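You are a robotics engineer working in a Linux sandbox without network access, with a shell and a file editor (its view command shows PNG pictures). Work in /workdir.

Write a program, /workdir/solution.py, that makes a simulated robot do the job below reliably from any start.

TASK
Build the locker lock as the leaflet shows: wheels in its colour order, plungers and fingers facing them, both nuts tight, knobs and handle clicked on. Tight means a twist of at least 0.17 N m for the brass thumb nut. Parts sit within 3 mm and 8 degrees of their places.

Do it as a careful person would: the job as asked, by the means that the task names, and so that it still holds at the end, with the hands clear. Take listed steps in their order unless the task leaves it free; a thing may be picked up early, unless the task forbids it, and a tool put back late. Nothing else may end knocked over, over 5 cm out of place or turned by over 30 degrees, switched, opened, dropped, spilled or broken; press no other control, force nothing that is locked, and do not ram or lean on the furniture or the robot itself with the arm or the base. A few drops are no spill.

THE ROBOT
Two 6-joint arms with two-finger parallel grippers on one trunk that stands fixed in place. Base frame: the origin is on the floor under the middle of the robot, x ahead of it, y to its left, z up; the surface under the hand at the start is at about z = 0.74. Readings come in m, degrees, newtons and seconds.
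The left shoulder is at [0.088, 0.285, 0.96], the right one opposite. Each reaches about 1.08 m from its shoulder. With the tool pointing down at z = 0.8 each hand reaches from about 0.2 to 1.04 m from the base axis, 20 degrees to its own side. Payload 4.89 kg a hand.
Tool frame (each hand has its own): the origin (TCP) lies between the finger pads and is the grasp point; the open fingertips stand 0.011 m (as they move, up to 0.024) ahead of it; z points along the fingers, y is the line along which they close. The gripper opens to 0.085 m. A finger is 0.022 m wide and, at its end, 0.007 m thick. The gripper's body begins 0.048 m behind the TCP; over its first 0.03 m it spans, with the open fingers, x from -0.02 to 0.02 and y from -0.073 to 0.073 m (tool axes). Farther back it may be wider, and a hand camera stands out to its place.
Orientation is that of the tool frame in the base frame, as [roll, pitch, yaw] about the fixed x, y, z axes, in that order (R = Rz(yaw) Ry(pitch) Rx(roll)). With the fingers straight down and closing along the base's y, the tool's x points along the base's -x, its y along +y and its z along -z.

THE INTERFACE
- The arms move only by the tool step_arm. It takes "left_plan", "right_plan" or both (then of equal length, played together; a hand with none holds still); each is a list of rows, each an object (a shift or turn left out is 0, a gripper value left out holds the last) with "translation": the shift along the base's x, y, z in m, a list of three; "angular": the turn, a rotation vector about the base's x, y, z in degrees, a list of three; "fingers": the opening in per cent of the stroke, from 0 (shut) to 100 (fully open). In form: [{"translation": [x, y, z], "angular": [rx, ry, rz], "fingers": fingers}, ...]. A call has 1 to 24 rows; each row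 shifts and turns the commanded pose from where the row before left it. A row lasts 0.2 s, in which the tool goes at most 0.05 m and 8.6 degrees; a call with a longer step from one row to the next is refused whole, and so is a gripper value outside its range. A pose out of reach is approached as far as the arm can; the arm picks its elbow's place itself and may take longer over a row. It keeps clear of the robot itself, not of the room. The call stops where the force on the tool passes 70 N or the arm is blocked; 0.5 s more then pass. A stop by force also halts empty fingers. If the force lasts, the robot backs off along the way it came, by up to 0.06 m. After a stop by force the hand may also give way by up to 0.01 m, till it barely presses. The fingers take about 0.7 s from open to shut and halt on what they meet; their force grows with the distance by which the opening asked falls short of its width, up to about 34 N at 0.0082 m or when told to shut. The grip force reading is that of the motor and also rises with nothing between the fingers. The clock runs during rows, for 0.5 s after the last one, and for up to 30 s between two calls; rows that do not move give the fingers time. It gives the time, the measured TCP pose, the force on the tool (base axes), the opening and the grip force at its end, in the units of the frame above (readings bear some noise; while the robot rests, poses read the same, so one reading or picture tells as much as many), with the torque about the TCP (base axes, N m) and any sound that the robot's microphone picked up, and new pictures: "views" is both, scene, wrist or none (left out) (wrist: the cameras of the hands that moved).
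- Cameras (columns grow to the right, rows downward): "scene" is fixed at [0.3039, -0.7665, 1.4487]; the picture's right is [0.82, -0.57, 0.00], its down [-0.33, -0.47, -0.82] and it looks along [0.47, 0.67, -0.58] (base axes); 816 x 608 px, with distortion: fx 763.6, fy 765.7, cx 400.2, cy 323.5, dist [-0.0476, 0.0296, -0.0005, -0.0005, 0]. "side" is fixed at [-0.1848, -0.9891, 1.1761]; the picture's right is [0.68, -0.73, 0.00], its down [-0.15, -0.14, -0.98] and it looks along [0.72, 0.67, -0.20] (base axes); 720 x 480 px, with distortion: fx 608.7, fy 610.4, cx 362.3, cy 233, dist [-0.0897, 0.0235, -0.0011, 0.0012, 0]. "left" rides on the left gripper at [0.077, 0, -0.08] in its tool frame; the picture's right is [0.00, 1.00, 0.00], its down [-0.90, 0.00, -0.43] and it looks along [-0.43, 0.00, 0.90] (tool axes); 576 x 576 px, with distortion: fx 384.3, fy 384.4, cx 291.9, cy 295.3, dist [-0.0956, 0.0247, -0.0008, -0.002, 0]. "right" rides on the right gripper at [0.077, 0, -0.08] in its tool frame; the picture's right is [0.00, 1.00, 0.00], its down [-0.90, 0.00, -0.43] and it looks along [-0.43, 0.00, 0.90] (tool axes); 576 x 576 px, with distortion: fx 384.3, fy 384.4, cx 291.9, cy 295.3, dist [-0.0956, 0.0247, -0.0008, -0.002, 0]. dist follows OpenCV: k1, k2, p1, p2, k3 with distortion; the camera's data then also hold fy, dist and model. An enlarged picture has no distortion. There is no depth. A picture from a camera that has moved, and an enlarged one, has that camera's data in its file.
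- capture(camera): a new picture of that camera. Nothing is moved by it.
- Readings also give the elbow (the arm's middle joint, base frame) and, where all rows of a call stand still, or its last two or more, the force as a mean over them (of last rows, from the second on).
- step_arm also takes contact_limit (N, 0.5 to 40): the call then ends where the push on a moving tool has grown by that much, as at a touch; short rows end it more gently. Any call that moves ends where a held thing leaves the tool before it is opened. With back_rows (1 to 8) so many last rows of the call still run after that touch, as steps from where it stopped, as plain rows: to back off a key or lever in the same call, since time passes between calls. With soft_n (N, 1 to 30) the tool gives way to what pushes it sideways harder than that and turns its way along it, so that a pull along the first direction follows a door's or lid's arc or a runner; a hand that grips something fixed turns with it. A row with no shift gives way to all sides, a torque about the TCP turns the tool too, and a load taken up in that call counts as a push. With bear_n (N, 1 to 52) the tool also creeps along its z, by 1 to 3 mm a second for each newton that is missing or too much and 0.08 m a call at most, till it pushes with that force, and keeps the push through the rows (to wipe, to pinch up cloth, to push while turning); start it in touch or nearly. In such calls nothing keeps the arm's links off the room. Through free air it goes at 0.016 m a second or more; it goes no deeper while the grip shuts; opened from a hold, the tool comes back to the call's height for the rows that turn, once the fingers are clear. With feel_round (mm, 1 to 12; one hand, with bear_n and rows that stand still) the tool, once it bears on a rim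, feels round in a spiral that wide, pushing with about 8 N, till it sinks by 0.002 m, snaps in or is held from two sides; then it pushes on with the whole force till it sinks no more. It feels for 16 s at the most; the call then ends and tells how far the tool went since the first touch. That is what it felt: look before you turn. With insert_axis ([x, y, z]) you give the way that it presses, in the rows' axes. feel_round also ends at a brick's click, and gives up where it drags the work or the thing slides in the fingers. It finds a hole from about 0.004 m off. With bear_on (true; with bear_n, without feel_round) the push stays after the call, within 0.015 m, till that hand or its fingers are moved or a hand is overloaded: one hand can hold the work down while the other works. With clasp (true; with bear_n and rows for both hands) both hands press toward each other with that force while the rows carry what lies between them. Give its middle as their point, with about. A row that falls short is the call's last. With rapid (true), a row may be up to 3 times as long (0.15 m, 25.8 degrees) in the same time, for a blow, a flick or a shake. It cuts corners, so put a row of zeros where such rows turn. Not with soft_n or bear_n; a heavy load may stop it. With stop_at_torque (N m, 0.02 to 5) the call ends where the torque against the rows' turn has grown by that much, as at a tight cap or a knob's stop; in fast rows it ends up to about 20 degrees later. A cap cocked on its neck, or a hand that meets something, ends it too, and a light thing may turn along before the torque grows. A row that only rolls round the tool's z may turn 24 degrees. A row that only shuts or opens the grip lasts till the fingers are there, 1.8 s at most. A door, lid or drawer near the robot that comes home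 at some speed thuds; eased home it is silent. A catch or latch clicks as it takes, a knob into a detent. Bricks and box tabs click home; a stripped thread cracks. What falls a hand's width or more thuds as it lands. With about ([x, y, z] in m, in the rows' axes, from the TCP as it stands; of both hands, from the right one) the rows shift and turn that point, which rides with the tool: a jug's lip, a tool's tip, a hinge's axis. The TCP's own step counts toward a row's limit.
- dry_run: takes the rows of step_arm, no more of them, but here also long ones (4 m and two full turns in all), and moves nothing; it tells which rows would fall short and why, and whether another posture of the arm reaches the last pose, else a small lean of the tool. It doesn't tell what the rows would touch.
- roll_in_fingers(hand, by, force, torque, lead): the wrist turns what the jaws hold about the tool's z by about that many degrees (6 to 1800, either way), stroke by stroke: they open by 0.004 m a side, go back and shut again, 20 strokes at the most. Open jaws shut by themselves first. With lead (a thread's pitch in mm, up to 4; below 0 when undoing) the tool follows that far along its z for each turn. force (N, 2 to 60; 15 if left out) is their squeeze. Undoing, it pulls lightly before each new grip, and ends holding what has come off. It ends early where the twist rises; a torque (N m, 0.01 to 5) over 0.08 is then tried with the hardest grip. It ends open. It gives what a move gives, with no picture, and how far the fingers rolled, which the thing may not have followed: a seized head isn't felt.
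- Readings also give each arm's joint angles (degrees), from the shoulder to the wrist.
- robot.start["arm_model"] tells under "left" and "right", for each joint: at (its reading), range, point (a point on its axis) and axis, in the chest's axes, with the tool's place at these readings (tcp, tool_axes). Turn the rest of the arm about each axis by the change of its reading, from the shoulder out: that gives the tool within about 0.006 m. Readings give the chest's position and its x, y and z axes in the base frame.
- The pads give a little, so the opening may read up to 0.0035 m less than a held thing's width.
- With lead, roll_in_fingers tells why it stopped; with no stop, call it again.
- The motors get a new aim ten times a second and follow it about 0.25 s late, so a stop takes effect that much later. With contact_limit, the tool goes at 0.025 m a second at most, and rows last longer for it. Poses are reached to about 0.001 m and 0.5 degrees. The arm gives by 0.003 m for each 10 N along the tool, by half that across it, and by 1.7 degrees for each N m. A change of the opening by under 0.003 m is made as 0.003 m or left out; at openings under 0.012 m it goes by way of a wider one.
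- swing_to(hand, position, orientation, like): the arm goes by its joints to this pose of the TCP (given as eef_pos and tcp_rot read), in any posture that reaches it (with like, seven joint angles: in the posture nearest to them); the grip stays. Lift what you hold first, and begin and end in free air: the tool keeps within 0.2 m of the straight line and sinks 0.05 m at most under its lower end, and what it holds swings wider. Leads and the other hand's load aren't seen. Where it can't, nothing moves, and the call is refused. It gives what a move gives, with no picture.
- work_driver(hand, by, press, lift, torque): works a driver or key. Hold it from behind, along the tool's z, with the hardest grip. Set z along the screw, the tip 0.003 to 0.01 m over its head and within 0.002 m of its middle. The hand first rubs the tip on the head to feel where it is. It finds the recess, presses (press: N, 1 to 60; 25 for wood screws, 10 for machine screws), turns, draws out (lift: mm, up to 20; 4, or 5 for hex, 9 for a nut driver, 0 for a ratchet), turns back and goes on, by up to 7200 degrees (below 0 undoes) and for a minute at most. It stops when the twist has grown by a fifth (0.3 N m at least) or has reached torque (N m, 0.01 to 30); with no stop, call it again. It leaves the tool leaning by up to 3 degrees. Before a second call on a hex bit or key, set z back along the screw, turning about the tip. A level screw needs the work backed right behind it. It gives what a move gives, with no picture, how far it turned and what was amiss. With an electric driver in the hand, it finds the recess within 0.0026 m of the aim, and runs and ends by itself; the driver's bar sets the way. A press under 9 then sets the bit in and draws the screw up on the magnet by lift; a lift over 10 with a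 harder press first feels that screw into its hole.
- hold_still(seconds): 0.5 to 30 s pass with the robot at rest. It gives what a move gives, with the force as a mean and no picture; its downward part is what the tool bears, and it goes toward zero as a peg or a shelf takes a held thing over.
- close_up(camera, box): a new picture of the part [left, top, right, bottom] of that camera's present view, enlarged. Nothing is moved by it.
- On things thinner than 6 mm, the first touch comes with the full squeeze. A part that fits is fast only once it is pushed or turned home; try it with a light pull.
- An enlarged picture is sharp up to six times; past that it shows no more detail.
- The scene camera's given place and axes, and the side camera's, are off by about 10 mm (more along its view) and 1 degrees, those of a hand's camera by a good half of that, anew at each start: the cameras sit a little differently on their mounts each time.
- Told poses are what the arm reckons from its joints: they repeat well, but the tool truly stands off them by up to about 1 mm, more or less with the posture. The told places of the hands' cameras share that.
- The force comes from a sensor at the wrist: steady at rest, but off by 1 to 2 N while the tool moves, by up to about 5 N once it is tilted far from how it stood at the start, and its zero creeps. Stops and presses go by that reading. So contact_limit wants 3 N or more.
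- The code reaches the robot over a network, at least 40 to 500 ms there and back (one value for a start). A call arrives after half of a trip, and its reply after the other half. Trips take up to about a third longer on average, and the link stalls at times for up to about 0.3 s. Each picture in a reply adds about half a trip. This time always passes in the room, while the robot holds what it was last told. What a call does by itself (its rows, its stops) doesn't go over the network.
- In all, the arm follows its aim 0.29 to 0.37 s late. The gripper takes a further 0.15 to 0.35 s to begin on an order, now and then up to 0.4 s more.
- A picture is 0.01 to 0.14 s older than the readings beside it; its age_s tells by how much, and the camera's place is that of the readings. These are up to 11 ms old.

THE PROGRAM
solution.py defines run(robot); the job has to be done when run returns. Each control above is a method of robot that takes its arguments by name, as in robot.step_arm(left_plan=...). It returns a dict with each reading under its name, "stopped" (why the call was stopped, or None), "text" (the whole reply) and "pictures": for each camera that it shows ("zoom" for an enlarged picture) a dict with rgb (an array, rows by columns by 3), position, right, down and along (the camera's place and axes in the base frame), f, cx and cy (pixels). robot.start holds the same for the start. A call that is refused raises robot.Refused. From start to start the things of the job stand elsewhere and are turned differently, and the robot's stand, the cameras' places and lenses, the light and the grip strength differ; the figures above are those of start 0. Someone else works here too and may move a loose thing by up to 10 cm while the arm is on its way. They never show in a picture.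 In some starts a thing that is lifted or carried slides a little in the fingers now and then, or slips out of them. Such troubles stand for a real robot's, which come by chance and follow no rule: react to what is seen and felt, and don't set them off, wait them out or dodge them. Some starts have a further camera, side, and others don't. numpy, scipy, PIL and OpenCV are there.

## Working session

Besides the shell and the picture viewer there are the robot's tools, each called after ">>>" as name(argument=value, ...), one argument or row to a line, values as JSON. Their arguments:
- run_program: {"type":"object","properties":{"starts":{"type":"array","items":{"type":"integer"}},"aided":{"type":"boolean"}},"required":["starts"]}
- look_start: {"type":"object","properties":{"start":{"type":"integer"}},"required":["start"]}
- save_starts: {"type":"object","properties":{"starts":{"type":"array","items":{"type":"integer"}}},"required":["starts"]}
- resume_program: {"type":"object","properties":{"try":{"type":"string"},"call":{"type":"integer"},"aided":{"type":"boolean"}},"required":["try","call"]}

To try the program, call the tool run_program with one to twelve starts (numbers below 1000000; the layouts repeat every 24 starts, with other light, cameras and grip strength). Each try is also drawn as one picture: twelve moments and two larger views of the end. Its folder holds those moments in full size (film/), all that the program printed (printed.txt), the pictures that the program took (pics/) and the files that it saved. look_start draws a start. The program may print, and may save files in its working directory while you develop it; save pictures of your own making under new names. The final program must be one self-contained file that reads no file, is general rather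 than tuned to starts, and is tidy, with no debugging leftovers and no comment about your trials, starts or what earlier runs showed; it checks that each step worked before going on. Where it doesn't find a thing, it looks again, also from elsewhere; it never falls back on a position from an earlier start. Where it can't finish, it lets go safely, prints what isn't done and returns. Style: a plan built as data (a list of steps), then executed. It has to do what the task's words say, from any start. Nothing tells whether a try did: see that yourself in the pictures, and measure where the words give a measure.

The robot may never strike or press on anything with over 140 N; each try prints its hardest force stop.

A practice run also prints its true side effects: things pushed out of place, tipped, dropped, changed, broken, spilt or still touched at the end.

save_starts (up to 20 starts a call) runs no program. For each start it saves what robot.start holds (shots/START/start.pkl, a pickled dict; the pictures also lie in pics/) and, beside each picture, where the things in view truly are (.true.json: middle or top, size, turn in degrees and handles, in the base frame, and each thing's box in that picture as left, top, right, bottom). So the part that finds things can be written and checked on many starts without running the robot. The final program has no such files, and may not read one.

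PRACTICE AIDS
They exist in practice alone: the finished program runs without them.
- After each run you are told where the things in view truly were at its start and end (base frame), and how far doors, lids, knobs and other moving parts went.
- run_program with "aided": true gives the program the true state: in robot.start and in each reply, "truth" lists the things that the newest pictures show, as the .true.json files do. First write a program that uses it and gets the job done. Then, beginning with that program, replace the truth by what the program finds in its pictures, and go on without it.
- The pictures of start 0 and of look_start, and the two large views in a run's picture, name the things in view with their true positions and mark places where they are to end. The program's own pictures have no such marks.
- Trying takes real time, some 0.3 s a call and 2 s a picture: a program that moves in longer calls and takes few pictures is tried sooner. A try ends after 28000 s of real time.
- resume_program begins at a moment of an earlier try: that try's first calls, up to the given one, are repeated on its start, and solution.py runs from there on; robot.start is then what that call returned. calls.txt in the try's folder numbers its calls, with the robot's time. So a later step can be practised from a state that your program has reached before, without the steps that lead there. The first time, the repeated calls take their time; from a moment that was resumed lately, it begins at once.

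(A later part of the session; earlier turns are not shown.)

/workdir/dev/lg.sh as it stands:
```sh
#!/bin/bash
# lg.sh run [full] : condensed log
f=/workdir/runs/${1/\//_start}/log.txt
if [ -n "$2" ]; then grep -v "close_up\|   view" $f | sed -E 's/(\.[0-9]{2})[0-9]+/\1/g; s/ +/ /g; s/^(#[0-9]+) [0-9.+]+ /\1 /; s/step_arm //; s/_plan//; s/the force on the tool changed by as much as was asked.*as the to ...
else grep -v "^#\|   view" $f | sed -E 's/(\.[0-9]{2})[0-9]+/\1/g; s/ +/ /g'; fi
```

>>> run_program(
  starts=[132,133,134,135,136,137,138,139,140,141,142,143],
)

```text
start 132: the program ran to its end; ended at 1339 s after 483 calls; force stops 0; side effects: none; picture: runs/027_start132/film.png
truly, at the start (base frame, m): white collar middle [0.701, 0.033, 0.744], turned 120.0 degrees; red code wheel middle [0.746, 0.346, 0.755], turned 39.0 degrees; green click spring middle [0.984, 0.397, 0.749], turned 115.0 degrees; white collar middle [0.954, 0.196, 0.744], turned -25.0 degrees; yellow code wheel middle [0.682, 0.246, 0.755], turned -52.0 degrees; green click spring middle [0.674, 0.389, 0.749], turned -19.0 degrees; white collar middle [1.041, 0.259, 0.744], turned 130.0 degrees; blue code wheel middle [0.654, 0.445, 0.755], turned 129.0 degrees; green click spring middle [0.779, 0.449, 0.749], turned 130.0 degrees; brass fence bar middle [0.883, 0.379, 0.747], turned -105.0 degrees; steel latch cam middle [0.646, 0.124, 0.76], turned 95.0 degrees; orange spacer middle [0.667, 0.077, 0.75], turned 144.0 degrees; orange spacer middle [0.721, -0.27, 0.75], turned -17.0 degrees; teal lock cover middle [0.988, -0.055, 0.757], turned -88.0 degrees; black number knob middle [0.659, -0.314, 0.75], turned 93.0 degrees; black number knob middle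 [0.741, -0.092, 0.75], turned 37.0 degrees
truly, at the end (base frame, m): white collar middle [0.85, 0.178, 0.766], turned 120.0 degrees; red code wheel middle [0.85, 0.178, 0.786], turned -89.0 degrees; green click spring middle [0.881, 0.054, 0.771], turned -89.0 degrees; white collar middle [0.85, 0.116, 0.766], turned -160.0 degrees; yellow code wheel middle [0.85, 0.116, 0.786], turned -90.0 degrees; green click spring middle [0.881, 0.178, 0.771], turned -90.0 degrees; white collar middle [0.85, 0.054, 0.766], turned -144.0 degrees; blue code wheel middle [0.85, 0.054, 0.786], turned -90.0 degrees; green click spring middle [0.881, 0.115, 0.771], turned -90.0 degrees; brass fence bar middle [0.819, 0.116, 0.769], turned -90.0 degrees; steel latch cam middle [0.874, -0.013, 0.782], turned -91.0 degrees; orange spacer middle [0.851, 0.228, 0.772], turned 158.0 degrees; orange spacer middle [0.85, -0.068, 0.772], turned -8.0 degrees; teal lock cover middle [0.85, 0.08, 0.785], turned -90.0 degrees; black number knob middle [0.85, 0.054, 0.8], turned -90.0 degrees; black number knob middle [0.85, 0.178, 0.8], turned -90.0 degrees

start 133: the program ran to its end; ended at 1439 s after 563 calls; force stops 0; side effects: none; picture: runs/027_start133/film.png
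truly, at the start (base frame, m): white collar middle [0.874, 0.221, 0.744], turned 167.0 degrees; red code wheel middle [0.94, 0.218, 0.755], turned 101.0 degrees; green click spring middle [0.974, 0.159, 0.749], turned -143.0 degrees; white collar middle [0.703, 0.098, 0.744], turned -178.0 degrees; yellow code wheel middle [0.735, 0.424, 0.755], turned 131.0 degrees; green click spring middle [0.926, 0.446, 0.749], turned -97.0 degrees; white collar middle [0.935, 0.353, 0.744], turned 17.0 degrees; blue code wheel middle [0.709, 0.155, 0.755], turned 58.0 degrees; green click spring middle [0.968, 0.46, 0.749], turned 101.0 degrees; brass fence bar middle [1.021, 0.37, 0.747], turned -99.0 degrees; steel latch cam middle [0.633, -0.02, 0.76], turned -95.0 degrees; orange spacer middle [0.742, -0.116, 0.75], turned 24.0 degrees; orange spacer middle [0.765, -0.281, 0.75], turned 118.0 degrees; teal lock cover middle [0.976, -0.197, 0.757], turned -89.0 degrees; black number knob middle [1.094, -0.273, 0.75], turned 81.0 degrees; black number knob middle [0.562, -0.219, 0.75], turned -22.0 degrees
truly, at the end (base frame, m): white collar middle [0.85, 0.078, 0.766], turned 151.0 degrees; red code wheel middle [0.85, 0.078, 0.786], turned -89.0 degrees; green click spring middle [0.881, 0.078, 0.771], turned -90.0 degrees; white collar middle [0.85, 0.016, 0.766], turned -172.0 degrees; yellow code wheel middle [0.85, 0.016, 0.786], turned -90.0 degrees; green click spring middle [0.88, -0.046, 0.771], turned -90.0 degrees; white collar middle [0.85, -0.046, 0.766], turned -148.0 degrees; blue code wheel middle [0.85, -0.046, 0.786], turned -89.0 degrees; green click spring middle [0.88, 0.016, 0.771], turned -90.0 degrees; brass fence bar middle [0.819, 0.016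, 0.769], turned -90.0 degrees; steel latch cam middle [0.874, -0.112, 0.782], turned -91.0 degrees; orange spacer middle [0.849, 0.128, 0.772], turned 39.0 degrees; orange spacer middle [0.85, -0.169, 0.772], turned 126.0 degrees; teal lock cover middle [0.85, -0.021, 0.785], turned -90.0 degrees; black number knob middle [0.85, -0.046, 0.8], turned -90.0 degrees; black number knob middle [0.85, 0.016, 0.8], turned -90.0 degrees

start 134: the program ran to its end; ended at 1185 s after 486 calls; force stops 0; side effects: none; picture: runs/027_start134/film.png
truly, at the start (base frame, m): white collar middle [0.591, 0.323, 0.744], turned -53.0 degrees; red code wheel middle [0.692, 0.16, 0.755], turned 180.0 degrees; green click spring middle [0.967, 0.125, 0.749], turned -99.0 degrees; white collar middle [0.642, -0.012, 0.744], turned 141.0 degrees; yellow code wheel middle [0.875, 0.453, 0.755], turned -87.0 degrees; green click spring middle [0.715, 0.112, 0.749], turned -157.0 degrees; white collar middle [0.751, 0.5, 0.744], turned -131.0 degrees; blue code wheel middle [0.766, 0.407, 0.755], turned 29.0 degrees; green click spring middle [1.011, 0.096, 0.749], turned -65.0 degrees; brass fence bar middle [0.948, 0.312, 0.747], turned 75.0 degrees; steel latch cam middle [0.619, -0.343, 0.76], turned 74.0 degrees; orange spacer middle [0.692, -0.455, 0.75], turned -97.0 degrees; orange spacer middle [0.754, -0.296, 0.75], turned -26.0 degrees; teal lock cover middle [0.986, -0.18, 0.757], turned -87.0 degrees; black number knob middle [0.732, -0.21, 0.75], turned -58.0 degrees; black number knob middle [0.7, -0.021, 0.75], turned -141.0 degrees
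truly, at the end (base frame, m): white collar middle [0.85, 0.066, 0.766], turned -68.0 degrees; red code wheel middle [0.85, 0.128, 0.786], turned -90.0 degrees; green click spring middle [0.88, 0.066, 0.771], turned -90.0 degrees; white collar middle [0.85, 0.127, 0.766], turned 155.0 degrees; yellow code wheel middle [0.85, 0.066, 0.786], turned -90.0 degrees; green click spring middle [0.881, 0.128, 0.771], turned -90.0 degrees; white collar middle [0.85, 0.004, 0.766], turned 125.0 degrees; blue code wheel middle [0.85, 0.003, 0.786], turned -89.0 degrees; green click spring middle [0.88, 0.003, 0.771], turned -90.0 degrees; brass fence bar middle [0.82, 0.066, 0.769], turned -90.0 degrees; steel latch cam middle [0.875, -0.063, 0.782], turned -90.0 degrees; orange spacer middle [0.85, -0.119, 0.772], turned -65.0 degrees; orange spacer middle [0.85, 0.177, 0.772], turned -144.0 degrees; teal lock cover middle [0.851, 0.03, 0.785], turned -90.0 degrees; black number knob middle [0.85, 0.066, 0.8], turned -90.0 degrees; black number knob middle [0.85, 0.128, 0.8], turned -90.0 degrees

start 135: the program ran to its end; ended at 1329 s after 542 calls; force stops 0; side effects: none; picture: runs/027_start135/film.png
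truly, at the start (base frame, m): white collar middle [0.988, 0.069, 0.744], turned -154.0 degrees; red code wheel middle [0.815, 0.488, 0.755], turned -105.0 degrees; green click spring middle [0.836, 0.411, 0.749], turned -41.0 degrees; white collar middle [0.808, 0.34, 0.744], turned -155.0 degrees; yellow code wheel middle [0.946, 0.311, 0.755], turned 70.0 degrees; green click spring middle [0.962, 0.227, 0.749], turned 39.0 degrees; white collar middle [0.948, 0.178, 0.744], turned -64.0 degrees; blue code wheel middle [0.66, 0.231, 0.755], turned -169.0 degrees; green click spring middle [0.827, 0.24, 0.749], turned -165.0 degrees; brass fence bar middle [1.004, 0.379, 0.747], turned -90.0 degrees; steel latch cam middle [0.754, -0.185, 0.76], turned -77.0 degrees; orange spacer middle [0.607, -0.098, 0.75], turned 0.0 degrees; orange spacer middle [0.662, -0.403, 0.75], turned 171.0 degrees; teal lock cover middle [0.981, -0.132, 0.757], turned -98.0 degrees; black number knob middle [0.89, -0.381, 0.75], turned -32.0 degrees; black number knob middle [0.828, -0.327, 0.75], turned 150.0 degrees
truly, at the end (base frame, m): red code wheel middle [0.85, 0.127, 0.786], turned -91.0 degrees; green click spring middle [0.88, 0.066, 0.771], turned -90.0 degrees; white collar middle [0.851, 0.066, 0.766], turned -171.0 degrees; yellow code wheel middle [0.85, 0.066, 0.786], turned -90.0 degrees; green click spring middle [0.88, 0.004, 0.771], turned -91.0 degrees; white collar middle [0.85, 0.127, 0.766], turned -65.0 degrees; blue code wheel middle [0.85, 0.004, 0.786], turned -89.0 degrees; green click spring middle [0.88, 0.128, 0.771], turned -90.0 degrees; brass fence bar middle [0.819, 0.066, 0.769], turned -90.0 degrees; steel latch cam middle [0.875, -0.062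, 0.782], turned -90.0 degrees; orange spacer middle [0.85, 0.178, 0.772], turned 14.0 degrees; orange spacer middle [0.849, -0.118, 0.772], turned -158.0 degrees; teal lock cover middle [0.851, 0.03, 0.785], turned -90.0 degrees; black number knob middle [0.85, 0.066, 0.8], turned -90.0 degrees; black number knob middle [0.85, 0.004, 0.8], turned -90.0 degrees; black number knob middle [0.85, 0.127, 0.8], turned -90.0 degrees

start 136: the program ran to its end; ended at 1280 s after 482 calls; force stops 0; side effects: none; picture: runs/027_start136/film.png
truly, at the start (base frame, m): white collar middle [1.031, 0.135, 0.744], turned 128.0 degrees; red code wheel middle [0.662, 0.211, 0.755], turned -90.0 degrees; green click spring middle [0.628, 0.126, 0.749], turned -122.0 degrees; white collar middle [0.747, -0.021, 0.744], turned 20.0 degrees; yellow code wheel middle [0.947, 0.343, 0.755], turned 78.0 degrees; green click spring middle [0.924, 0.24, 0.749], turned 11.0 degrees; white collar middle [1.028, 0.185, 0.744], turned -57.0 degrees; blue code wheel middle [1.0, 0.06, 0.755], turned -174.0 degrees; green click spring middle [0.847, 0.325, 0.749], turned -20.0 degrees; brass fence bar middle [1.057, 0.425, 0.747], turned 13.0 degrees; steel latch cam middle [0.71, 0.118, 0.76], turned 32.0 degrees; orange spacer middle [0.887, -0.203, 0.75], turned -127.0 degrees; orange spacer middle [0.799, -0.303, 0.75], turned -139.0 degrees; teal lock cover middle [0.994, -0.168, 0.757], turned -89.0 degrees; black number knob middle [0.827, -0.191, 0.75], turned 74.0 degrees; black number knob middle [0.916, -0.298, 0.75], turned 149.0 degrees
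truly, at the end (base frame, m): white collar middle [0.85, 0.004, 0.766], turned -128.0 degrees; red code wheel middle [0.85, 0.128, 0.786], turned -90.0 degrees; green click spring middle [0.881, 0.065, 0.771], turned -90.0 degrees; white collar middle [0.85, 0.127, 0.766], turned 35.0 degrees; yellow code wheel middle [0.85, 0.065, 0.786], turned -90.0 degrees; green click spring middle [0.881, 0.127, 0.771], turned -90.0 degrees; white collar middle [0.85, 0.066, 0.766], turned 34.0 degrees; blue code wheel middle [0.849, 0.004, 0.786], turned -90.0 degrees; green click spring middle [0.881, 0.003, 0.771], turned -90.0 degrees; brass fence bar middle [0.82, 0.066, 0.769], turned -90.0 degrees; steel latch cam middle [0.875, -0.062, 0.782], turned -90.0 degrees; orange spacer middle [0.851, 0.178, 0.772], turned 173.0 degrees; orange spacer middle [0.85, -0.118, 0.772], turned -124.0 degrees; teal lock cover middle [0.851, 0.03, 0.785], turned -90.0 degrees; black number knob middle [0.85, 0.065, 0.8], turned -90.0 degrees; black number knob middle [0.849, 0.004, 0.8], turned -91.0 degrees

start 137: the program ran to its end; ended at 1485 s after 499 calls; force stops 0; side effects: none; picture: runs/027_start137/film.png
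truly, at the start (base frame, m): white collar middle [0.677, 0.177, 0.744], turned -120.0 degrees; red code wheel middle [0.881, 0.316, 0.755], turned -96.0 degrees; green click spring middle [0.681, 0.112, 0.749], turned 155.0 degrees; white collar middle [0.623, 0.371, 0.744], turned -60.0 degrees; yellow code wheel middle [1.029, 0.164, 0.755], turned 72.0 degrees; green click spring middle [1.01, 0.303, 0.749], turned -152.0 degrees; white collar middle [1.105, 0.43, 0.744], turned 169.0 degrees; blue code wheel middle [0.952, 0.186, 0.755], turned -102.0 degrees; green click spring middle [0.699, 0.302, 0.749], turned 81.0 degrees; brass fence bar middle [0.827, 0.555, 0.747], turned 96.0 degrees; steel latch cam middle [0.863, -0.273, 0.76], turned -52.0 degrees; orange spacer middle [0.917, -0.343, 0.75], turned 112.0 degrees; orange spacer middle [0.708, 0.015, 0.75], turned -96.0 degrees; teal lock cover middle [0.997, -0.136, 0.757], turned -90.0 degrees; black number knob middle [0.679, -0.099, 0.75], turned 72.0 degrees; black number knob middle [0.644, -0.247, 0.75], turned -55.0 degrees
truly, at the end (base frame, m): white collar middle [0.85, 0.177, 0.766], turned -121.0 degrees; red code wheel middle [0.85, 0.177, 0.786], turned -92.0 degrees; green click spring middle [0.88, 0.177, 0.771], turned -90.0 degrees; white collar middle [0.85, 0.116, 0.766], turned -89.0 degrees; yellow code wheel middle [0.85, 0.116, 0.786], turned -90.0 degrees; green click spring middle [0.881, 0.054, 0.771], turned -89.0 degrees; white collar middle [0.85, 0.053, 0.766], turned -85.0 degrees; blue code wheel middle [0.85, 0.053, 0.786], turned -89.0 degrees; green click spring middle [0.88, 0.115, 0.771], turned -90.0 degrees; brass fence bar middle [0.82, 0.116, 0.769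], turned -90.0 degrees; steel latch cam middle [0.875, -0.012, 0.782], turned -90.0 degrees; orange spacer middle [0.85, -0.069, 0.772], turned 128.0 degrees; orange spacer middle [0.849, 0.228, 0.772], turned -79.0 degrees; teal lock cover middle [0.85, 0.079, 0.785], turned -90.0 degrees; black number knob middle [0.85, 0.177, 0.8], turned -90.0 degrees; black number knob middle [0.85, 0.116, 0.8], turned -90.0 degrees

start 138: the program ran to its end; ended at 1640 s after 736 calls; force stops 0; side effects: none; picture: runs/027_start138/film.png
truly, at the start (base frame, m): white collar middle [0.861, 0.249, 0.744], turned 146.0 degrees; red code wheel middle [0.88, 0.332, 0.755], turned 144.0 degrees; green click spring middle [0.981, 0.097, 0.749], turned 24.0 degrees; white collar middle [0.823, 0.425, 0.744], turned 113.0 degrees; yellow code wheel middle [0.675, 0.061, 0.755], turned -123.0 degrees; green click spring middle [0.645, 0.43, 0.749], turned 160.0 degrees; white collar middle [0.987, 0.422, 0.744], turned -45.0 degrees; blue code wheel middle [0.823, 0.479, 0.755], turned 27.0 degrees; green click spring middle [0.859, 0.386, 0.749], turned -7.0 degrees; brass fence bar middle [1.093, 0.342, 0.747], turned -168.0 degrees; steel latch cam middle [0.673, -0.037, 0.76], turned 12.0 degrees; orange spacer middle [0.695, -0.434, 0.75], turned -57.0 degrees; orange spacer middle [0.87, -0.24, 0.75], turned 83.0 degrees; teal lock cover middle [0.968, -0.15, 0.757], turned -100.0 degrees; black number knob middle [1.075, -0.249, 0.75], turned -76.0 degrees; black number knob middle [0.836, -0.394, 0.75], turned -67.0 degrees
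truly, at the end (base frame, m): white collar middle [0.85, 0.128, 0.766], turned 131.0 degrees; red code wheel middle [0.85, 0.127, 0.786], turned -91.0 degrees; green click spring middle [0.88, 0.003, 0.771], turned -90.0 degrees; white collar middle [0.851, 0.066, 0.766], turned 83.0 degrees; yellow code wheel middle [0.85, 0.066, 0.786], turned -91.0 degrees; green click spring middle [0.881, 0.066, 0.771], turned -90.0 degrees; white collar middle [0.85, 0.004, 0.766], turned -37.0 degrees; blue code wheel middle [0.85, 0.004, 0.786], turned -90.0 degrees; green click spring middle [0.881, 0.128, 0.771], turned -90.0 degrees; brass fence bar middle [0.819, 0.065, 0.769], turned -90.0 degrees; steel latch cam middle [0.875, -0.062, 0.782], turned -89.0 degrees; orange spacer middle [0.849, -0.118, 0.772], turned -26.0 degrees; orange spacer middle [0.85, 0.178, 0.772], turned -6.0 degrees; teal lock cover middle [0.851, 0.03, 0.785], turned -90.0 degrees; black number knob middle [0.85, 0.004, 0.8], turned -90.0 degrees; black number knob middle [0.85, 0.066, 0.8], turned -90.0 degrees

start 139: the program ran to its end; ended at 1520 s after 559 calls; force stops 0; side effects: none; picture: runs/027_start139/film.png
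truly, at the start (base frame, m): white collar middle [0.75, 0.34, 0.744], turned -176.0 degrees; red code wheel middle [0.719, 0.535, 0.755], turned -59.0 degrees; green click spring middle [0.807, 0.33, 0.749], turned -139.0 degrees; white collar middle [1.012, 0.33, 0.744], turned -167.0 degrees; yellow code wheel middle [0.678, 0.247, 0.755], turned 149.0 degrees; green click spring middle [0.836, 0.449, 0.749], turned -147.0 degrees; white collar middle [0.736, 0.131, 0.744], turned 6.0 degrees; blue code wheel middle [0.803, 0.572, 0.755], turned -3.0 degrees; green click spring middle [0.675, 0.364, 0.749], turned -70.0 degrees; brass fence bar middle [0.949, 0.376, 0.747], turned 85.0 degrees; steel latch cam middle [0.653, 0.085, 0.76], turned 62.0 degrees; orange spacer middle [0.902, -0.381, 0.75], turned 93.0 degrees; orange spacer middle [0.817, -0.339, 0.75], turned -59.0 degrees; teal lock cover middle [0.992, -0.12, 0.757], turned -89.0 degrees; black number knob middle [0.919, -0.247, 0.75], turned 167.0 degrees; black number knob middle [0.736, -0.017, 0.75], turned 170.0 degrees
truly, at the end (base frame, m): white collar middle [0.85, 0.116, 0.766], turned -175.0 degrees; red code wheel middle [0.85, 0.178, 0.786], turned -90.0 degrees; green click spring middle [0.881, 0.178, 0.771], turned -90.0 degrees; white collar middle [0.85, 0.054, 0.766], turned 107.0 degrees; yellow code wheel middle [0.85, 0.115, 0.786], turned -89.0 degrees; green click spring middle [0.881, 0.053, 0.771], turned -90.0 degrees; white collar middle [0.85, 0.178, 0.766], turned 6.0 degrees; blue code wheel middle [0.85, 0.054, 0.786], turned -91.0 degrees; green click spring middle [0.881, 0.115, 0.771], turned -90.0 degrees; brass fence bar middle [0.819, 0.115, 0.769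], turned -90.0 degrees; steel latch cam middle [0.874, -0.012, 0.782], turned -90.0 degrees; orange spacer middle [0.85, -0.068, 0.772], turned 109.0 degrees; orange spacer middle [0.85, 0.228, 0.772], turned 161.0 degrees; teal lock cover middle [0.851, 0.08, 0.785], turned -90.0 degrees; black number knob middle [0.85, 0.115, 0.8], turned -90.0 degrees; black number knob middle [0.85, 0.178, 0.8], turned -90.0 degrees

start 140: the program ran to its end; ended at 1264 s after 463 calls; force stops 0; side effects: none; picture: runs/027_start140/film.png
truly, at the start (base frame, m): white collar middle [0.965, 0.067, 0.744], turned -154.0 degrees; red code wheel middle [1.076, 0.374, 0.755], turned -124.0 degrees; green click spring middle [0.682, 0.094, 0.749], turned -4.0 degrees; white collar middle [0.771, 0.368, 0.744], turned 14.0 degrees; yellow code wheel middle [0.762, 0.235, 0.755], turned 156.0 degrees; green click spring middle [0.869, 0.429, 0.749], turned -145.0 degrees; white collar middle [0.851, 0.289, 0.744], turned 38.0 degrees; blue code wheel middle [0.754, -0.034, 0.755], turned -83.0 degrees; green click spring middle [0.923, 0.345, 0.749], turned 125.0 degrees; brass fence bar middle [1.021, 0.108, 0.747], turned -89.0 degrees; steel latch cam middle [0.841, -0.463, 0.76], turned -99.0 degrees; orange spacer middle [1.063, -0.236, 0.75], turned -80.0 degrees; orange spacer middle [0.663, -0.193, 0.75], turned -127.0 degrees; teal lock cover middle [0.974, -0.18, 0.757], turned -92.0 degrees; black number knob middle [0.637, -0.239, 0.75], turned -162.0 degrees; black number knob middle [0.827, -0.165, 0.75], turned -55.0 degrees
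truly, at the end (base frame, m): white collar middle [0.85, 0.004, 0.766], turned 161.0 degrees; red code wheel middle [0.85, 0.128, 0.786], turned -90.0 degrees; green click spring middle [0.88, 0.127, 0.771], turned -90.0 degrees; white collar middle [0.85, 0.066, 0.766], turned 0.0 degrees; yellow code wheel middle [0.85, 0.066, 0.786], turned -89.0 degrees; green click spring middle [0.881, 0.065, 0.771], turned -90.0 degrees; white collar middle [0.85, 0.127, 0.766], turned 22.0 degrees; blue code wheel middle [0.85, 0.004, 0.786], turned -89.0 degrees; green click spring middle [0.881, 0.004, 0.771], turned -90.0 degrees; brass fence bar middle [0.819, 0.066, 0.769], turned -90.0 degrees; steel latch cam middle [0.875, -0.062, 0.782], turned -90.0 degrees; orange spacer middle [0.849, -0.118, 0.772], turned 8.0 degrees; orange spacer middle [0.85, 0.177, 0.772], turned -113.0 degrees; teal lock cover middle [0.849, 0.03, 0.785], turned -90.0 degrees; black number knob middle [0.85, 0.066, 0.8], turned -90.0 degrees; black number knob middle [0.85, 0.004, 0.8], turned -90.0 degrees

start 141: the program ran to its end; ended at 1411 s after 481 calls; force stops 0; side effects: none; picture: runs/027_start141/film.png
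truly, at the start (base frame, m): white collar middle [0.645, 0.116, 0.744], turned -163.0 degrees; red code wheel middle [0.841, 0.348, 0.755], turned -172.0 degrees; green click spring middle [0.978, 0.135, 0.749], turned 140.0 degrees; white collar middle [0.959, -0.032, 0.744], turned 1.0 degrees; yellow code wheel middle [1.01, 0.31, 0.755], turned -163.0 degrees; green click spring middle [0.733, -0.055, 0.749], turned 91.0 degrees; white collar middle [0.801, 0.208, 0.744], turned 62.0 degrees; blue code wheel middle [0.736, 0.097, 0.755], turned 157.0 degrees; green click spring middle [0.705, 0.198, 0.749], turned 141.0 degrees; brass fence bar middle [0.634, 0.303, 0.747], turned -45.0 degrees; steel latch cam middle [0.922, -0.455, 0.76], turned -49.0 degrees; orange spacer middle [0.722, -0.457, 0.75], turned -64.0 degrees; orange spacer middle [0.856, -0.244, 0.75], turned 84.0 degrees; teal lock cover middle [0.973, -0.238, 0.757], turned -98.0 degrees; black number knob middle [0.592, -0.358, 0.75], turned 40.0 degrees; black number knob middle [0.727, -0.289, 0.75], turned 158.0 degrees
truly, at the end (base frame, m): white collar middle [0.85, 0.016, 0.766], turned -164.0 degrees; red code wheel middle [0.85, 0.078, 0.786], turned -91.0 degrees; green click spring middle [0.88, -0.046, 0.771], turned -90.0 degrees; white collar middle [0.85, -0.046, 0.766], turned -120.0 degrees; yellow code wheel middle [0.85, 0.016, 0.786], turned -91.0 degrees; green click spring middle [0.88, 0.015, 0.771], turned -90.0 degrees; white collar middle [0.85, 0.077, 0.766], turned 52.0 degrees; blue code wheel middle [0.85, -0.046, 0.786], turned -90.0 degrees; green click spring middle [0.88, 0.077, 0.771], turned -89.0 degrees; brass fence bar middle [0.82, 0.016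, 0.769], turned -90.0 degrees; steel latch cam middle [0.874, -0.112, 0.782], turned -90.0 degrees; orange spacer middle [0.849, -0.168, 0.772], turned -34.0 degrees; orange spacer middle [0.849, 0.128, 0.772], turned -21.0 degrees; teal lock cover middle [0.85, -0.019, 0.785], turned -90.0 degrees; black number knob middle [0.85, -0.046, 0.8], turned -87.0 degrees; black number knob middle [0.85, 0.016, 0.8], turned -90.0 degrees

start 142: the program ran to its end; ended at 1342 s after 478 calls; force stops 0; side effects: none; picture: runs/027_start142/film.png
truly, at the start (base frame, m): white collar middle [0.829, 0.333, 0.744], turned -75.0 degrees; red code wheel middle [0.753, 0.354, 0.755], turned 6.0 degrees; green click spring middle [0.644, 0.146, 0.749], turned -75.0 degrees; white collar middle [0.665, 0.052, 0.744], turned -152.0 degrees; yellow code wheel middle [0.953, 0.201, 0.755], turned -109.0 degrees; green click spring middle [0.698, 0.189, 0.749], turned 29.0 degrees; white collar middle [0.985, 0.134, 0.744], turned -53.0 degrees; blue code wheel middle [0.991, -0.065, 0.755], turned -115.0 degrees; green click spring middle [0.749, 0.076, 0.749], turned -33.0 degrees; brass fence bar middle [1.018, 0.356, 0.747], turned 95.0 degrees; steel latch cam middle [0.805, -0.301, 0.76], turned 110.0 degrees; orange spacer middle [0.709, -0.168, 0.75], turned 180.0 degrees; orange spacer middle [0.601, -0.345, 0.75], turned -172.0 degrees; teal lock cover middle [1.0, -0.289, 0.757], turned -95.0 degrees; black number knob middle [0.825, -0.36, 0.75], turned 153.0 degrees; black number knob middle [0.731, -0.096, 0.75], turned -75.0 degrees
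truly, at the end (base frame, m): white collar middle [0.85, 0.016, 0.766], turned -89.0 degrees; red code wheel middle [0.85, 0.078, 0.786], turned -90.0 degrees; green click spring middle [0.881, 0.078, 0.771], turned -90.0 degrees; white collar middle [0.85, 0.078, 0.766], turned -152.0 degrees; yellow code wheel middle [0.85, 0.016, 0.786], turned -91.0 degrees; green click spring middle [0.881, 0.015, 0.771], turned -90.0 degrees; white collar middle [0.85, -0.046, 0.766], turned 33.0 degrees; blue code wheel middle [0.85, -0.046, 0.786], turned -89.0 degrees; green click spring middle [0.881, -0.046, 0.771], turned -90.0 degrees; brass fence bar middle [0.819, 0.015, 0.769], turned -90.0 degrees; steel latch cam middle [0.875, -0.112, 0.782], turned -90.0 degrees; orange spacer middle [0.85, 0.128, 0.772], turned -167.0 degrees; orange spacer middle [0.85, -0.169, 0.772], turned -157.0 degrees; teal lock cover middle [0.851, -0.02, 0.785], turned -90.0 degrees; black number knob middle [0.85, -0.046, 0.8], turned -90.0 degrees; black number knob middle [0.85, 0.078, 0.8], turned -90.0 degrees

start 143: the program ran to its end; ended at 1408 s after 497 calls; force stops 0; side effects: none; picture: runs/027_start143/film.png
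truly, at the start (base frame, m): white collar middle [0.763, 0.157, 0.744], turned -142.0 degrees; red code wheel middle [1.013, 0.426, 0.755], turned 120.0 degrees; green click spring middle [0.658, 0.02, 0.749], turned -75.0 degrees; white collar middle [0.666, 0.183, 0.744], turned 113.0 degrees; yellow code wheel middle [0.831, 0.298, 0.755], turned -124.0 degrees; green click spring middle [1.017, 0.374, 0.749], turned 75.0 degrees; white collar middle [0.652, 0.327, 0.744], turned 77.0 degrees; blue code wheel middle [0.889, 0.38, 0.755], turned 44.0 degrees; green click spring middle [0.627, 0.127, 0.749], turned -142.0 degrees; brass fence bar middle [0.986, 0.16, 0.747], turned 114.0 degrees; steel latch cam middle [0.707, 0.024, 0.76], turned -7.0 degrees; orange spacer middle [0.773, -0.398, 0.75], turned 135.0 degrees; orange spacer middle [0.658, -0.158, 0.75], turned 138.0 degrees; teal lock cover middle [0.995, -0.194, 0.757], turned -87.0 degrees; black number knob middle [0.755, -0.287, 0.75], turned 107.0 degrees; black number knob middle [0.755, -0.154, 0.75], turned -149.0 degrees
truly, at the end (base frame, m): white collar middle [0.85, 0.127, 0.766], turned -158.0 degrees; red code wheel middle [0.85, 0.128, 0.786], turned -91.0 degrees; green click spring middle [0.881, 0.128, 0.771], turned -90.0 degrees; white collar middle [0.851, 0.066, 0.766], turned 112.0 degrees; yellow code wheel middle [0.849, 0.066, 0.786], turned -90.0 degrees; green click spring middle [0.881, 0.004, 0.771], turned -90.0 degrees; white collar middle [0.85, 0.004, 0.766], turned 62.0 degrees; blue code wheel middle [0.85, 0.003, 0.786], turned -89.0 degrees; green click spring middle [0.881, 0.065, 0.771], turned -90.0 degrees; brass fence bar middle [0.819, 0.066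, 0.769], turned -90.0 degrees; steel latch cam middle [0.875, -0.062, 0.782], turned -90.0 degrees; orange spacer middle [0.849, -0.118, 0.772], turned 166.0 degrees; orange spacer middle [0.85, 0.177, 0.772], turned 152.0 degrees; teal lock cover middle [0.85, 0.03, 0.785], turned -90.0 degrees; black number knob middle [0.85, 0.003, 0.8], turned -89.0 degrees; black number knob middle [0.849, 0.066, 0.8], turned -90.0 degrees
```

```bash
cd /workdir; for s in $(seq 132 143); do d=runs/027_start$s; echo "== $s: printed: $(grep -c 'Stopped because' $d/printed.txt) screwed $(grep -c 'screwed True' $d/log.txt) snaps $(grep 'pressed' $d/log.txt | grep -c snap) pressed $(grep -c pressed $d/log.txt) setbacks $(grep -c SETBACK $d/log.txt)"; grep SETBACK $d/log.txt | cut -c1-120; done; head -c 1500 runs/027_start132/calls.txt; cat dev/sm.sh
```

```text
== 132: printed: 0 screwed 2 snaps 4 pressed 4 setbacks 1
SETBACK the yellow wheel is not as it was last seen
== 133: printed: 0 screwed 2 snaps 4 pressed 4 setbacks 2
SETBACK the click spring is not as it was last seen
SETBACK the cam cannot be made out in the fingers
== 134: printed: 0 screwed 2 snaps 4 pressed 4 setbacks 0
== 135: printed: 0 screwed 2 snaps 4 pressed 4 setbacks 1
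SETBACK the left arm did not get where it was sent
== 136: printed: 0 screwed 2 snaps 4 pressed 4 setbacks 1
SETBACK the cam is not as it was last seen
== 137: printed: 0 screwed 2 snaps 4 pressed 4 setbacks 0
== 138: printed: 0 screwed 2 snaps 4 pressed 4 setbacks 4
SETBACK the fingers shut to 0 mm on the spacer
SETBACK the left arm did not get where it was sent
SETBACK the knob does not go down to its place
SETBACK the knob does not go down to its place
== 139: printed: 0 screwed 2 snaps 4 pressed 4 setbacks 1
SETBACK the right arm did not get where it was sent
== 140: printed: 0 screwed 2 snaps 4 pressed 4 setbacks 0
== 141: printed: 0 screwed 2 snaps 4 pressed 4 setbacks 1
SETBACK the left arm did not get where it was sent
== 142: printed: 0 screwed 2 snaps 4 pressed 4 setbacks 0
== 143: printed: 0 screwed 2 snaps 4 pressed 4 setbacks 1
SETBACK the red wheel is not as it was last seen
1 3.0 s step_arm
2 6.4 s step_arm
3 6.7 s close_up
4 10.9 s step_arm
5 11.1 s close_up
6 17.1 s step_arm
7 18.3 s step_arm
8 19.6 s step_arm
9 19.9 s close_up
10 22.4 s step_arm
11 22.7 s close_up
12 25.2 s step_arm
13 25.5 s close_up
14 34.1 s step_arm
15 38.1 s step_arm
16 38.4 s close_up
17 43.2 s step_arm
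18 44.5 s step_arm
19 44.8 s close_up
20 47.3 s step_arm
21 47.5 s close_up
22 50.0 s step_arm
23 50.3 s close_up
24 60.2 s step_arm
25 61.8 s step_arm
26 62.0 s close_up
27 66.1 s step_arm
28 66.3 s close_up
29 69.8 s step_arm
30 70.1 s close_up
31 70.5 s close_up
32 73.5 s step_arm
33 73.8 s close_up
34 74.3 s close_up
35 75.5 s close_up
36 76.2 s close_up
37 77.5 s close_up
38 78.7 s close_up
39 82.7 s step_arm
40 83.0 s close_up
41 83.4 s close_up
42 84.7 s close_up
43 85.1 s close_up
44 86.4 s close_up
45 87.5 s close_up
46 88.0 s close_up
47 89.1 s close_up
48 89.6 s close_up
49 90.4 s close_up
50 91.1 s close_up
51 95.4 s step_arm
52 95.6 s close_up
53 96.1 s close_up
54 100.2 s step_arm
55 100.4 s close_up
56 105.1 s step_arm
57 109.7 s step_arm
58 110.0 s close_up
59 113.2 s step_arm
60 113.5 s close_up
61 114.0 s close_up
62 115.2 s close_up
63 116.5 s close_up
64 117.1 s close_up
65 117.6 s close_up
66 121.0 s step_arm
67 121.2 s close_up
68 121.7 s close_up
69 122.2 s close_up
70 123.2 s close_up
71 126.5 s step_arm
72 126.7 s close_up
73 131.4 s step_arm
74 135.3 s step_arm
75 135.5 s close_up
76 140.1 s step_arm
77 141.7 s step_arm
78 141.9 s close_up
79 14#!/bin/bash
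# one line per drop: what followed
dev/lg.sh $1 | grep "^ review cam\|^DROP\|^MOVE\|^SETBACK\|examine\|^ left\|dragged\|Stopped\|SKIPPED" | awk '
/^DROP end/ {printf "ENDLIE "; next}
/^DROP/ {printf "\n%s: ", $0; on=1; next}
/^SETBACK/ {if(!on){printf "\nREAL: "; on=1}; sub(/SETBACK (the )?/,""); gsub(/did not get where it was sent/,"stop"); gsub(/slipped out of the fingers/,"slip"); printf "{%s} ", $0; next}
!on {next}
/examine/ {s=$0; sub(/^[^]]*\] [0-9]+ /,"",s); gsub(/[][]/," ",s); split(s,a," "); printf "ex%.2f(%d,%d,%d L%d) ", a[1],a[2],a[3],a[4],a[5]; next}
/^MOVE/ {printf "M:%s%s ", $2, ($NF=="rough")?"R":""; next}
/^ left/ {printf "OK"; on=0; next}
/review cam/ {printf "REV "; next}
/dragged/ {printf "drag "; next}
{printf "%s ", substr($0,1,50)}' | cut -c1-${2:-520}; echo
```

```bash
cd /workdir; for s in 133 135 138 139 141; do echo "== $s"; dev/sm.sh 027/$s 700; done; dev/lg.sh 027/138 | awk '/^MOVE handle/{on=1} on' | cut -c1-170 | head -150
```

```text
== 133

REAL: {click spring is not as it was last seen} M:click OK
REAL: {cam cannot be made out in the fingers} ex0.83(632,-18,759 L0) M:cam OK

== 135

REAL: {left arm stop} ex0.86(826,384,749 L0) M:click OK

== 138

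REAL: {fingers shut to 0 mm on the spacer} ex0.86(693,-508,750 L0) M:spacer OK
REAL: {left arm stop} ex0.89(772,319,755 L0) M:blue OK
REAL: {knob does not go down to its place} ex0.86(853,-325,750 L0) M:knob {knob does not go down to its place} ex0.88(852,-325,750 L0) M:knob OK

== 139

REAL: {right arm stop} ex0.78(799,-119,750 L110) ex0.79(799,-119,750 L110) M:handleR ex0.70(731,-154,750 L110) ex0.75(732,-154,750 L110) M:handleR ex0.79(724,-124,754 L0) ex0.82(724,-124,754 L0) M:handle OK

== 141

REAL: {left arm stop} ex0.93(861,219,755 L0) M:yellow OK

MOVE handle right click 6.0 22.0 
 confirm handle 0.76 [-1.81 -0.19 0. 0. 0. -1.07] False
 taken 12.0 0.73 [-0.19 -0.37 0. -0. 0. -0.24] False
 held 12.0 0.73 0.75
 hub [ 0.09 -0.01] 0.95
 aimed [ 1.31 0.36 13.21 -0.06 -0.08 0.04]
 lowered [ 1.43 0.16 7.01 -0.06 0.02 0.04] [ 1.1 0.6 -0.3] 0
 lowered [ 0.46 0.59 1.21 -0.06 -0.08 0.04] [0. 0.7 0.7] 1
 pressed snap 0.02 [-0.3 0.2 2.8]
 left [0.21 0.24 0. 0. 0. 0.61] 0.83
MOVE knob right click 11.99 35.0 
 confirm knob 0.87 [-2.47 2.63 0. 0. 0. 3. ] True
 taken 25.2 0.73 [ 0.13 -0.2 0. 0. 0. 0. ] False
 held 25.2 0.73 0.71
 hub [ 0.75 -0.37] 0.83
 aimed [-0.5 -0.19 13.24 0.2 -0.15 0.18]
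 lowered [-0.83 -0.24 10.83 0.12 -0.1 0.18] [ 1. -0.5 1.5] 0
 lowered [-0.67 -0.11 10.83 0.18 -0.02 0.2 ] [ 0.3 -0.3 1.4] 1
 lowered [ 0.57 0.26 10.73 0.12 -0.1 0.18] [ 0.7 -0.3 0.7] 2
 lowered [-0.44 0.04 10.14 0.26 -0.08 0.2 ] [-0.1 -1.2 3.8] 3
 lowered [-0.24 0.14 10.84 0.26 -0.08 0.2 ] [ 1.4 -0.2 0.1] 4
 lowered [ 0.07 0.06 10.83 0.12 -0.1 0.18] [ 1.1 0. -0.4] 5
 lowered [ 0.3 0.06 10.84 0.2 -0.15 0.18] [ 0.3 -0.3 1.1] 6
 lowered [ 0.16 0.04 10.84 0.26 -0.08 0.2 ] [ 1.4 -0.2 0.7] 7
 lowered [ 0.27 -0.39 10.93 0.12 -0.1 0.18] [ 1.2 -0.2 0.4] 8
 lowered [-0.13 0.11 10.83 0.12 -0.1 0.18] [1.3 0. 0.9] 9
 lowered [-0.04 -0.26 9.94 0.26 -0.08 0.2 ] [ 0.3 -0.4 4.5] 10
 lowered [ 0.37 -0.08 10.94 0.12 -0.1 0.18] [ 1.4 0.5 -0.6] 11
 held 25.2 0.73 0.70
 hub [0.14 0.26] 0.84
 aimed [-0.52 -0.11 13.24 0.2 -0.15 0.18]
 lowered [-0.27 -0.28 10.94 0.26 -0.08 0.2 ] [ 1.1 -0.5 1.1] 0
 lowered [-0.37 -0.28 10.94 0.26 -0.08 0.2 ] [ 1.2 -0.5 1.2] 1
 lowered [-0.35 0.44 10.83 0.12 -0.1 0.18] [ 1.1 -0.3 0.9] 2
 lowered [ 0.05 0.14 10.84 0.12 -0.1 0.18] [ 1.3 -0.1 0.3] 3
 lowered [-0.45 0.04 10.94 0.12 -0.1 0.18] [2. 0.7 0.6] 4
 lowered [ 0.05 0.04 10.73 0.12 -0.1 0.18] [ 1.9 -0.3 0.4] 5
 lowered [ 0.48 0.04 10.74 0.2 -0.15 0.18] [ 2.2 -0.2 0.3] 6
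 lowered [ 0.05 0.44 11.03 0.12 -0.1 0.18] [ 1.8 -0.6 0.6] 7
 lowered [ 0.05 -0.02 10.83 0.12 -0.1 0.18] [ 1.2 -0.8 0.5] 8
 lowered [-0.05 0.28 10.83 0.12 -0.1 0.18] [ 1.6 -0.7 -0.1] 9
 lowered [ 0.13 0.12 10.04 0.26 -0.08 0.2 ] [-0.2 0.1 3.8] 10
 lowered [-0.15 0.3 10.94 0.12 -0.1 0.18] [ 1.7 -0.1 0.6] 11
 aimed [ 0.58 0.44 21.72 -0.24 -0. -0.04]
 lowered [ 0.48 0.69 -0.07 0.25 0.01 -0.02] [0.7 0.1 2.5] 0
SETBACK the knob does not go down to its place
 try 0.86 [ 853.76 -325.83 750.2 ] 0 -159 0
 try 0.29 [ 853.66 -326.7 748.18] 90 -61 -5
 try 0.38 [ 853.85 -325.77 750.17] 90 13 -3
 try 0.38 [ 853.89 -326.53 749.6 ] 90 -33 -3
 try 0.56 [ 853.48 -325.9 743.98] 180 0 -6
 try 0.82 [ 853.73 -325.91 750.2 ] 1 -159 0
 try 0.52 [ 853.62 -325.85 744. ] 176 -10 -7
 examine knob [ 853.48 -326.25 750. ] 31 0.86 [ 853.76 -325.83 750. ] 1.70e-06 2.62
MOVE knob right click 11.99 35.0 
 confirm knob 0.83 [-0.56 0.16 0. 0. 0. -4. ] True
 taken 25.2 0.72 [ 0.3 -0.33 0. 0. 0. 0. ] False
 held 25.2 0.72 0.71
 hub [0.21 0.03] 0.83
 aimed [ 0.15 0.09 12.74 -0.01 -0.26 0.05]
 lowered [-0.19 0.12 10.74 0.05 -0.19 0.08] [ 1.6 -0.3 0.9] 0
 lowered [-0.39 0.12 10.74 0.05 -0.19 0.08] [ 1.7 -0.1 1.1] 1
 lowered [ 0.21 0.12 10.74 0.05 -0.19 0.08] [1.1 0. 0.3] 2
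 lowered [ 0.01 -0.18 10.84 0.05 -0.19 0.08] [ 0.7 -0.1 -0.2] 3
 lowered [-0.19 0.72 10.94 0.05 -0.19 0.08] [ 1.8 -0.5 0.1] 4
 lowered [-0.19 0.02 11.04 0.05 -0.19 0.08] [ 1.4 -0.2 0.2] 5
 lowered [ 0.02 -0.22 10.74 0.05 -0.19 -0.02] [1.6 0.9 0.7] 6
 lowered [ 0.41 0.43 10.83 0.05 -0.19 -0.02] [ 1. -0.5 -0.2] 7
 lowered [ 0.41 -0.24 10.84 0.05 -0.19 0.08] [ 1.9 -0.5 0.5] 8
 lowered [ 0.15 0.73 10.84 -0.01 -0.26 0.05] [ 1.2 -0.2 0. ] 9
 lowered [ 0.21 0.42 10.35 0.05 -0.19 0.08] [ 0.8 -1. 0.4] 10
 lowered [-0.44 0.05 10.84 -0.01 -0.26 0.05] [ 1. -1.2 -0.1] 11
 held 25.2 0.72 0.70
 hub [-0.11 -0.2 ] 0.83
 aimed [ 0.44 0.16 12.84 -0.01 -0.26 0.05]
 lowered [-0.2 0.19 10.64 0.05 -0.19 0.08] [2.3 0.3 0.4] 0
 lowered [ 0.04 0.01 10.64 0.05 -0.19 -0.02] [1.6 0.1 0.9] 1
 lowered [-0.36 -0.49 10.94 0.05 -0.19 0.08] [ 2.1 -0.1 0.6] 2
 lowered [ 0.44 0.11 10.84 0.05 -0.19 0.08] [ 1.6 -0.5 0.7] 3
 lowered [ 0.14 -0.49 10.94 0.05 -0.19 0.08] [2.1 0.1 0.9] 4
 lowered [ 0.24 -0.19 10.84 0.05 -0.19 -0.02] [ 1.3 -0.3 -0.4] 5
 lowered [-0.28 0.3 10.74 0.12 0.25 0.06] [ 1.2 -0.1 0.4] 6
 lowered [-0.42 0.08 10.63 -0.01 -0.26 0.05] [ 1.5 -0.1 1.5] 7
 lowered [ 0.61 0.09 11.04 0.12 0.25 0.06] [1.8 0.2 0.6] 8
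 lowered [-0.16 -0.35 10.94 0.05 -0.19 0.08] [ 1.1 -0.1 0. ] 9
 lowered [ 0.24 0.31 10.75 0.05 -0.19 0.08] [ 1.6 -0.4 0. ] 10
 lowered [ 0.04 0.07 10.74 0.05 -0.19 0.08] [1.4 0.3 0.5] 11
 aimed [-0.51 -0.51 22.14 -0.17 0.06 0.04]
 lowered [-0.65 -0.38 0.14 -0.11 0.14 0.04] [1. 0.4 2. ] 0
SETBACK the knob does not go down to its place
 try 0.88 [ 852.98 -325.78 750.15] 0 -159 0
 try 0.42 [ 852.77 -325.72 750.9 ] 90 9 -2
 try 0.34 [ 852.91 -326.34 748.77] 90 -60 -4
 try 0.39 [ 853.07 -325.8 750.81] 90 -31 -2
 try 0.57 [ 852.79 -325.81 743.79] 180 0 -6
 try 0.84 [ 853.02 -325.83 750.11] 1 -159 0
 try 0.54 [ 852.88 -325.74 743.99] 177 -13 -6
 examine knob [ 853.25 -325.9 750. ] 31 0.88 [ 852.98 -325.78 750. ] 8.53e-07 1.51
MOVE knob right click 11.99 35.0 
 confirm knob 0.83 [-0.37 0.37 0. 0. 0. -3. ] True
 taken 25.2 0.73 [ 0.19 -0.28 0. 0. 0. 0. ] False
 held 25.2 0.73 0.71
 hub [-0.04 0.17] 0.84
 aimed [-1.06 -0.28 12.58 0.15 0.03 0.08]
 lowered [-0.9 0.15 10.78 0.21 0.11 0.1 ] [ 1.1 -0.4 0.4] 0
 lowered [-0.55 0.1 10.78 0.21 0.11 0.1 ] [ 1.6 -0.3 0.9] 1
 lowered [ 0.19 0.17 10.68 0.15 0.03 0.08] [ 1.3 -0.3 0.5] 2
 lowered [-0.55 -0.2 9.98 0.21 0.11 0.1 ] [ 1.2 -0.5 0.6] 3
 lowered [ 0.25 0.4 10.78 0.21 0.11 0.1 ] [ 1.3 -0.6 0.6] 4
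 lowered [-0.35 -0.3 10.68 0.21 0.11 0.1 ] [ 1.6 -0.5 -0.1] 5
 lowered [ 0.15 -0.14 10.79 0.21 0.11 0.1 ] [ 1.4 -0.5 0.4] 6
 lowered [-0.45 0.3 10.58 0.21 0.11 0.1 ] [ 1.1 -0.5 -0.4] 7
 lowered [-0.41 -0.29 10.68 0.15 0.03 0.08] [ 1.8 -0.5 0.1] 8
 lowered [ 0.19 0.11 10.68 0.15 0.03 0.08] [ 1.8 0.1 -0.4] 9
 lowered [ 0.05 -0.3 9.08 0.21 0.11 0.1 ] [2.1 0.3 0.1] 10
 lowered [-0.35 0.36 10.58 0.21 0.11 0.1 ] [0.8 0.5 0.7] 11
 held 25.2 0.73 0.69
 hub [-0.04 0.09] 0.83
 aimed [ 0.08 -0.38 13.38 0.21 0.11 0.1 ]
 lowered [-0.12 -0.38 10.78 0.21 0.11 0.1 ] [ 1.3 -0.5 0.4] 0
 lowered [-0.03 -0.11 10.78 0.21 0.11 0.1 ] [ 1.6 -0.2 0.3] 1
 lowered [ 0.17 0.29 10.68 0.21 0.11 0.1 ] [ 2. -0.4 -0.3] 2
 lowered [-0.3 0.03 9.88 0.29 0.05 0.1 ] [0.8 0. 4.2] 3
 lowered [ 0.17 0.59 10.58 0.21 0.11 0.1 ] [ 2. -0.1 -0.4] 4
 lowered [ 0.17 -0.51 10.68 0.21 0.11 0.1 ] [ 2. -0.4 0.3] 5
 lowered [-0.02 0.65 10.59 0.21 0.11 0.1 ] [ 1.6 -0.3 -0.3] 6
 lowered [ 0.07 -0.3 10.68 0.21 0.11 0.1 ] [ 1.8 -0.3 0.9] 7
 lowered [ 0.51 0.31 10.58 0.15 0.03 0.08] [ 1.7 -0.4 0.7] 8
 lowered [-0.13 -0.07 10.57 0.21 0.11 0.1 ] [ 1.9 -0.2 0.2] 9
 lowered [ 0.27 -0.11 6.78 0.21 0.11 0.1 ] [ 1.4 -0.4 -0.2] 10
 lowered [0.17 0.1 0.88 0.15 0.03 0.08] [ 1.8 -0.3 0.3] 1
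 pressed snap -4.27 [2.3 1.4 1.5]
 left [-0.45 -0.99 0. 0. 0. 0. ] 0.85
MOVE knob right click 6.00 35.0 
 confirm knob 0.82 [-3.41 3.62 0. 0. 0. 3. ] True
 taken 25.2 0.78 [-0.22 -0.21 0. 0. 0. 0. ] False
 held 25.2 0.78 0.75
 hub [-0.74 0.84] 0.89
 aimed [ 1.18 -0.11 13.01 0.01 -0.01 0.14]
 lowered [ 1.18 0.19 10.61 0.01 -0.01 0.14] [1.9 0.5 0.2] 0
 lowered [ 0.68 0.29 7.11 0.01 -0.01 0.14] [ 1.8 1. -0.3] 1
 lowered [ 0.06 0.11 1.41 0.01 -0.01 0.14] [2.4 0.6 0.7] 1
 pressed snap -4.86 [1.6 0.2 2.9]
 left [-0.05 -0.22 0. 0. 0. 0. ] 0.80
MOVE knob right None 36.0 35.0 
 confirm knob 0.86 [-1.6 0.55 0. 0. 0. 3. ] True
 taken 25.2 0.94 [0.02 0.09 0. 0. 0. 0. ] False
 held 25.2 0.94 0.95
 aimed [ 0.01 -0.94 22.09 0.03 0.1 -0.06]
 lowered [ 0.26 -0.85 0. 0.01 0.01 -0.06] [3.3 0.2 2.7] 0
```

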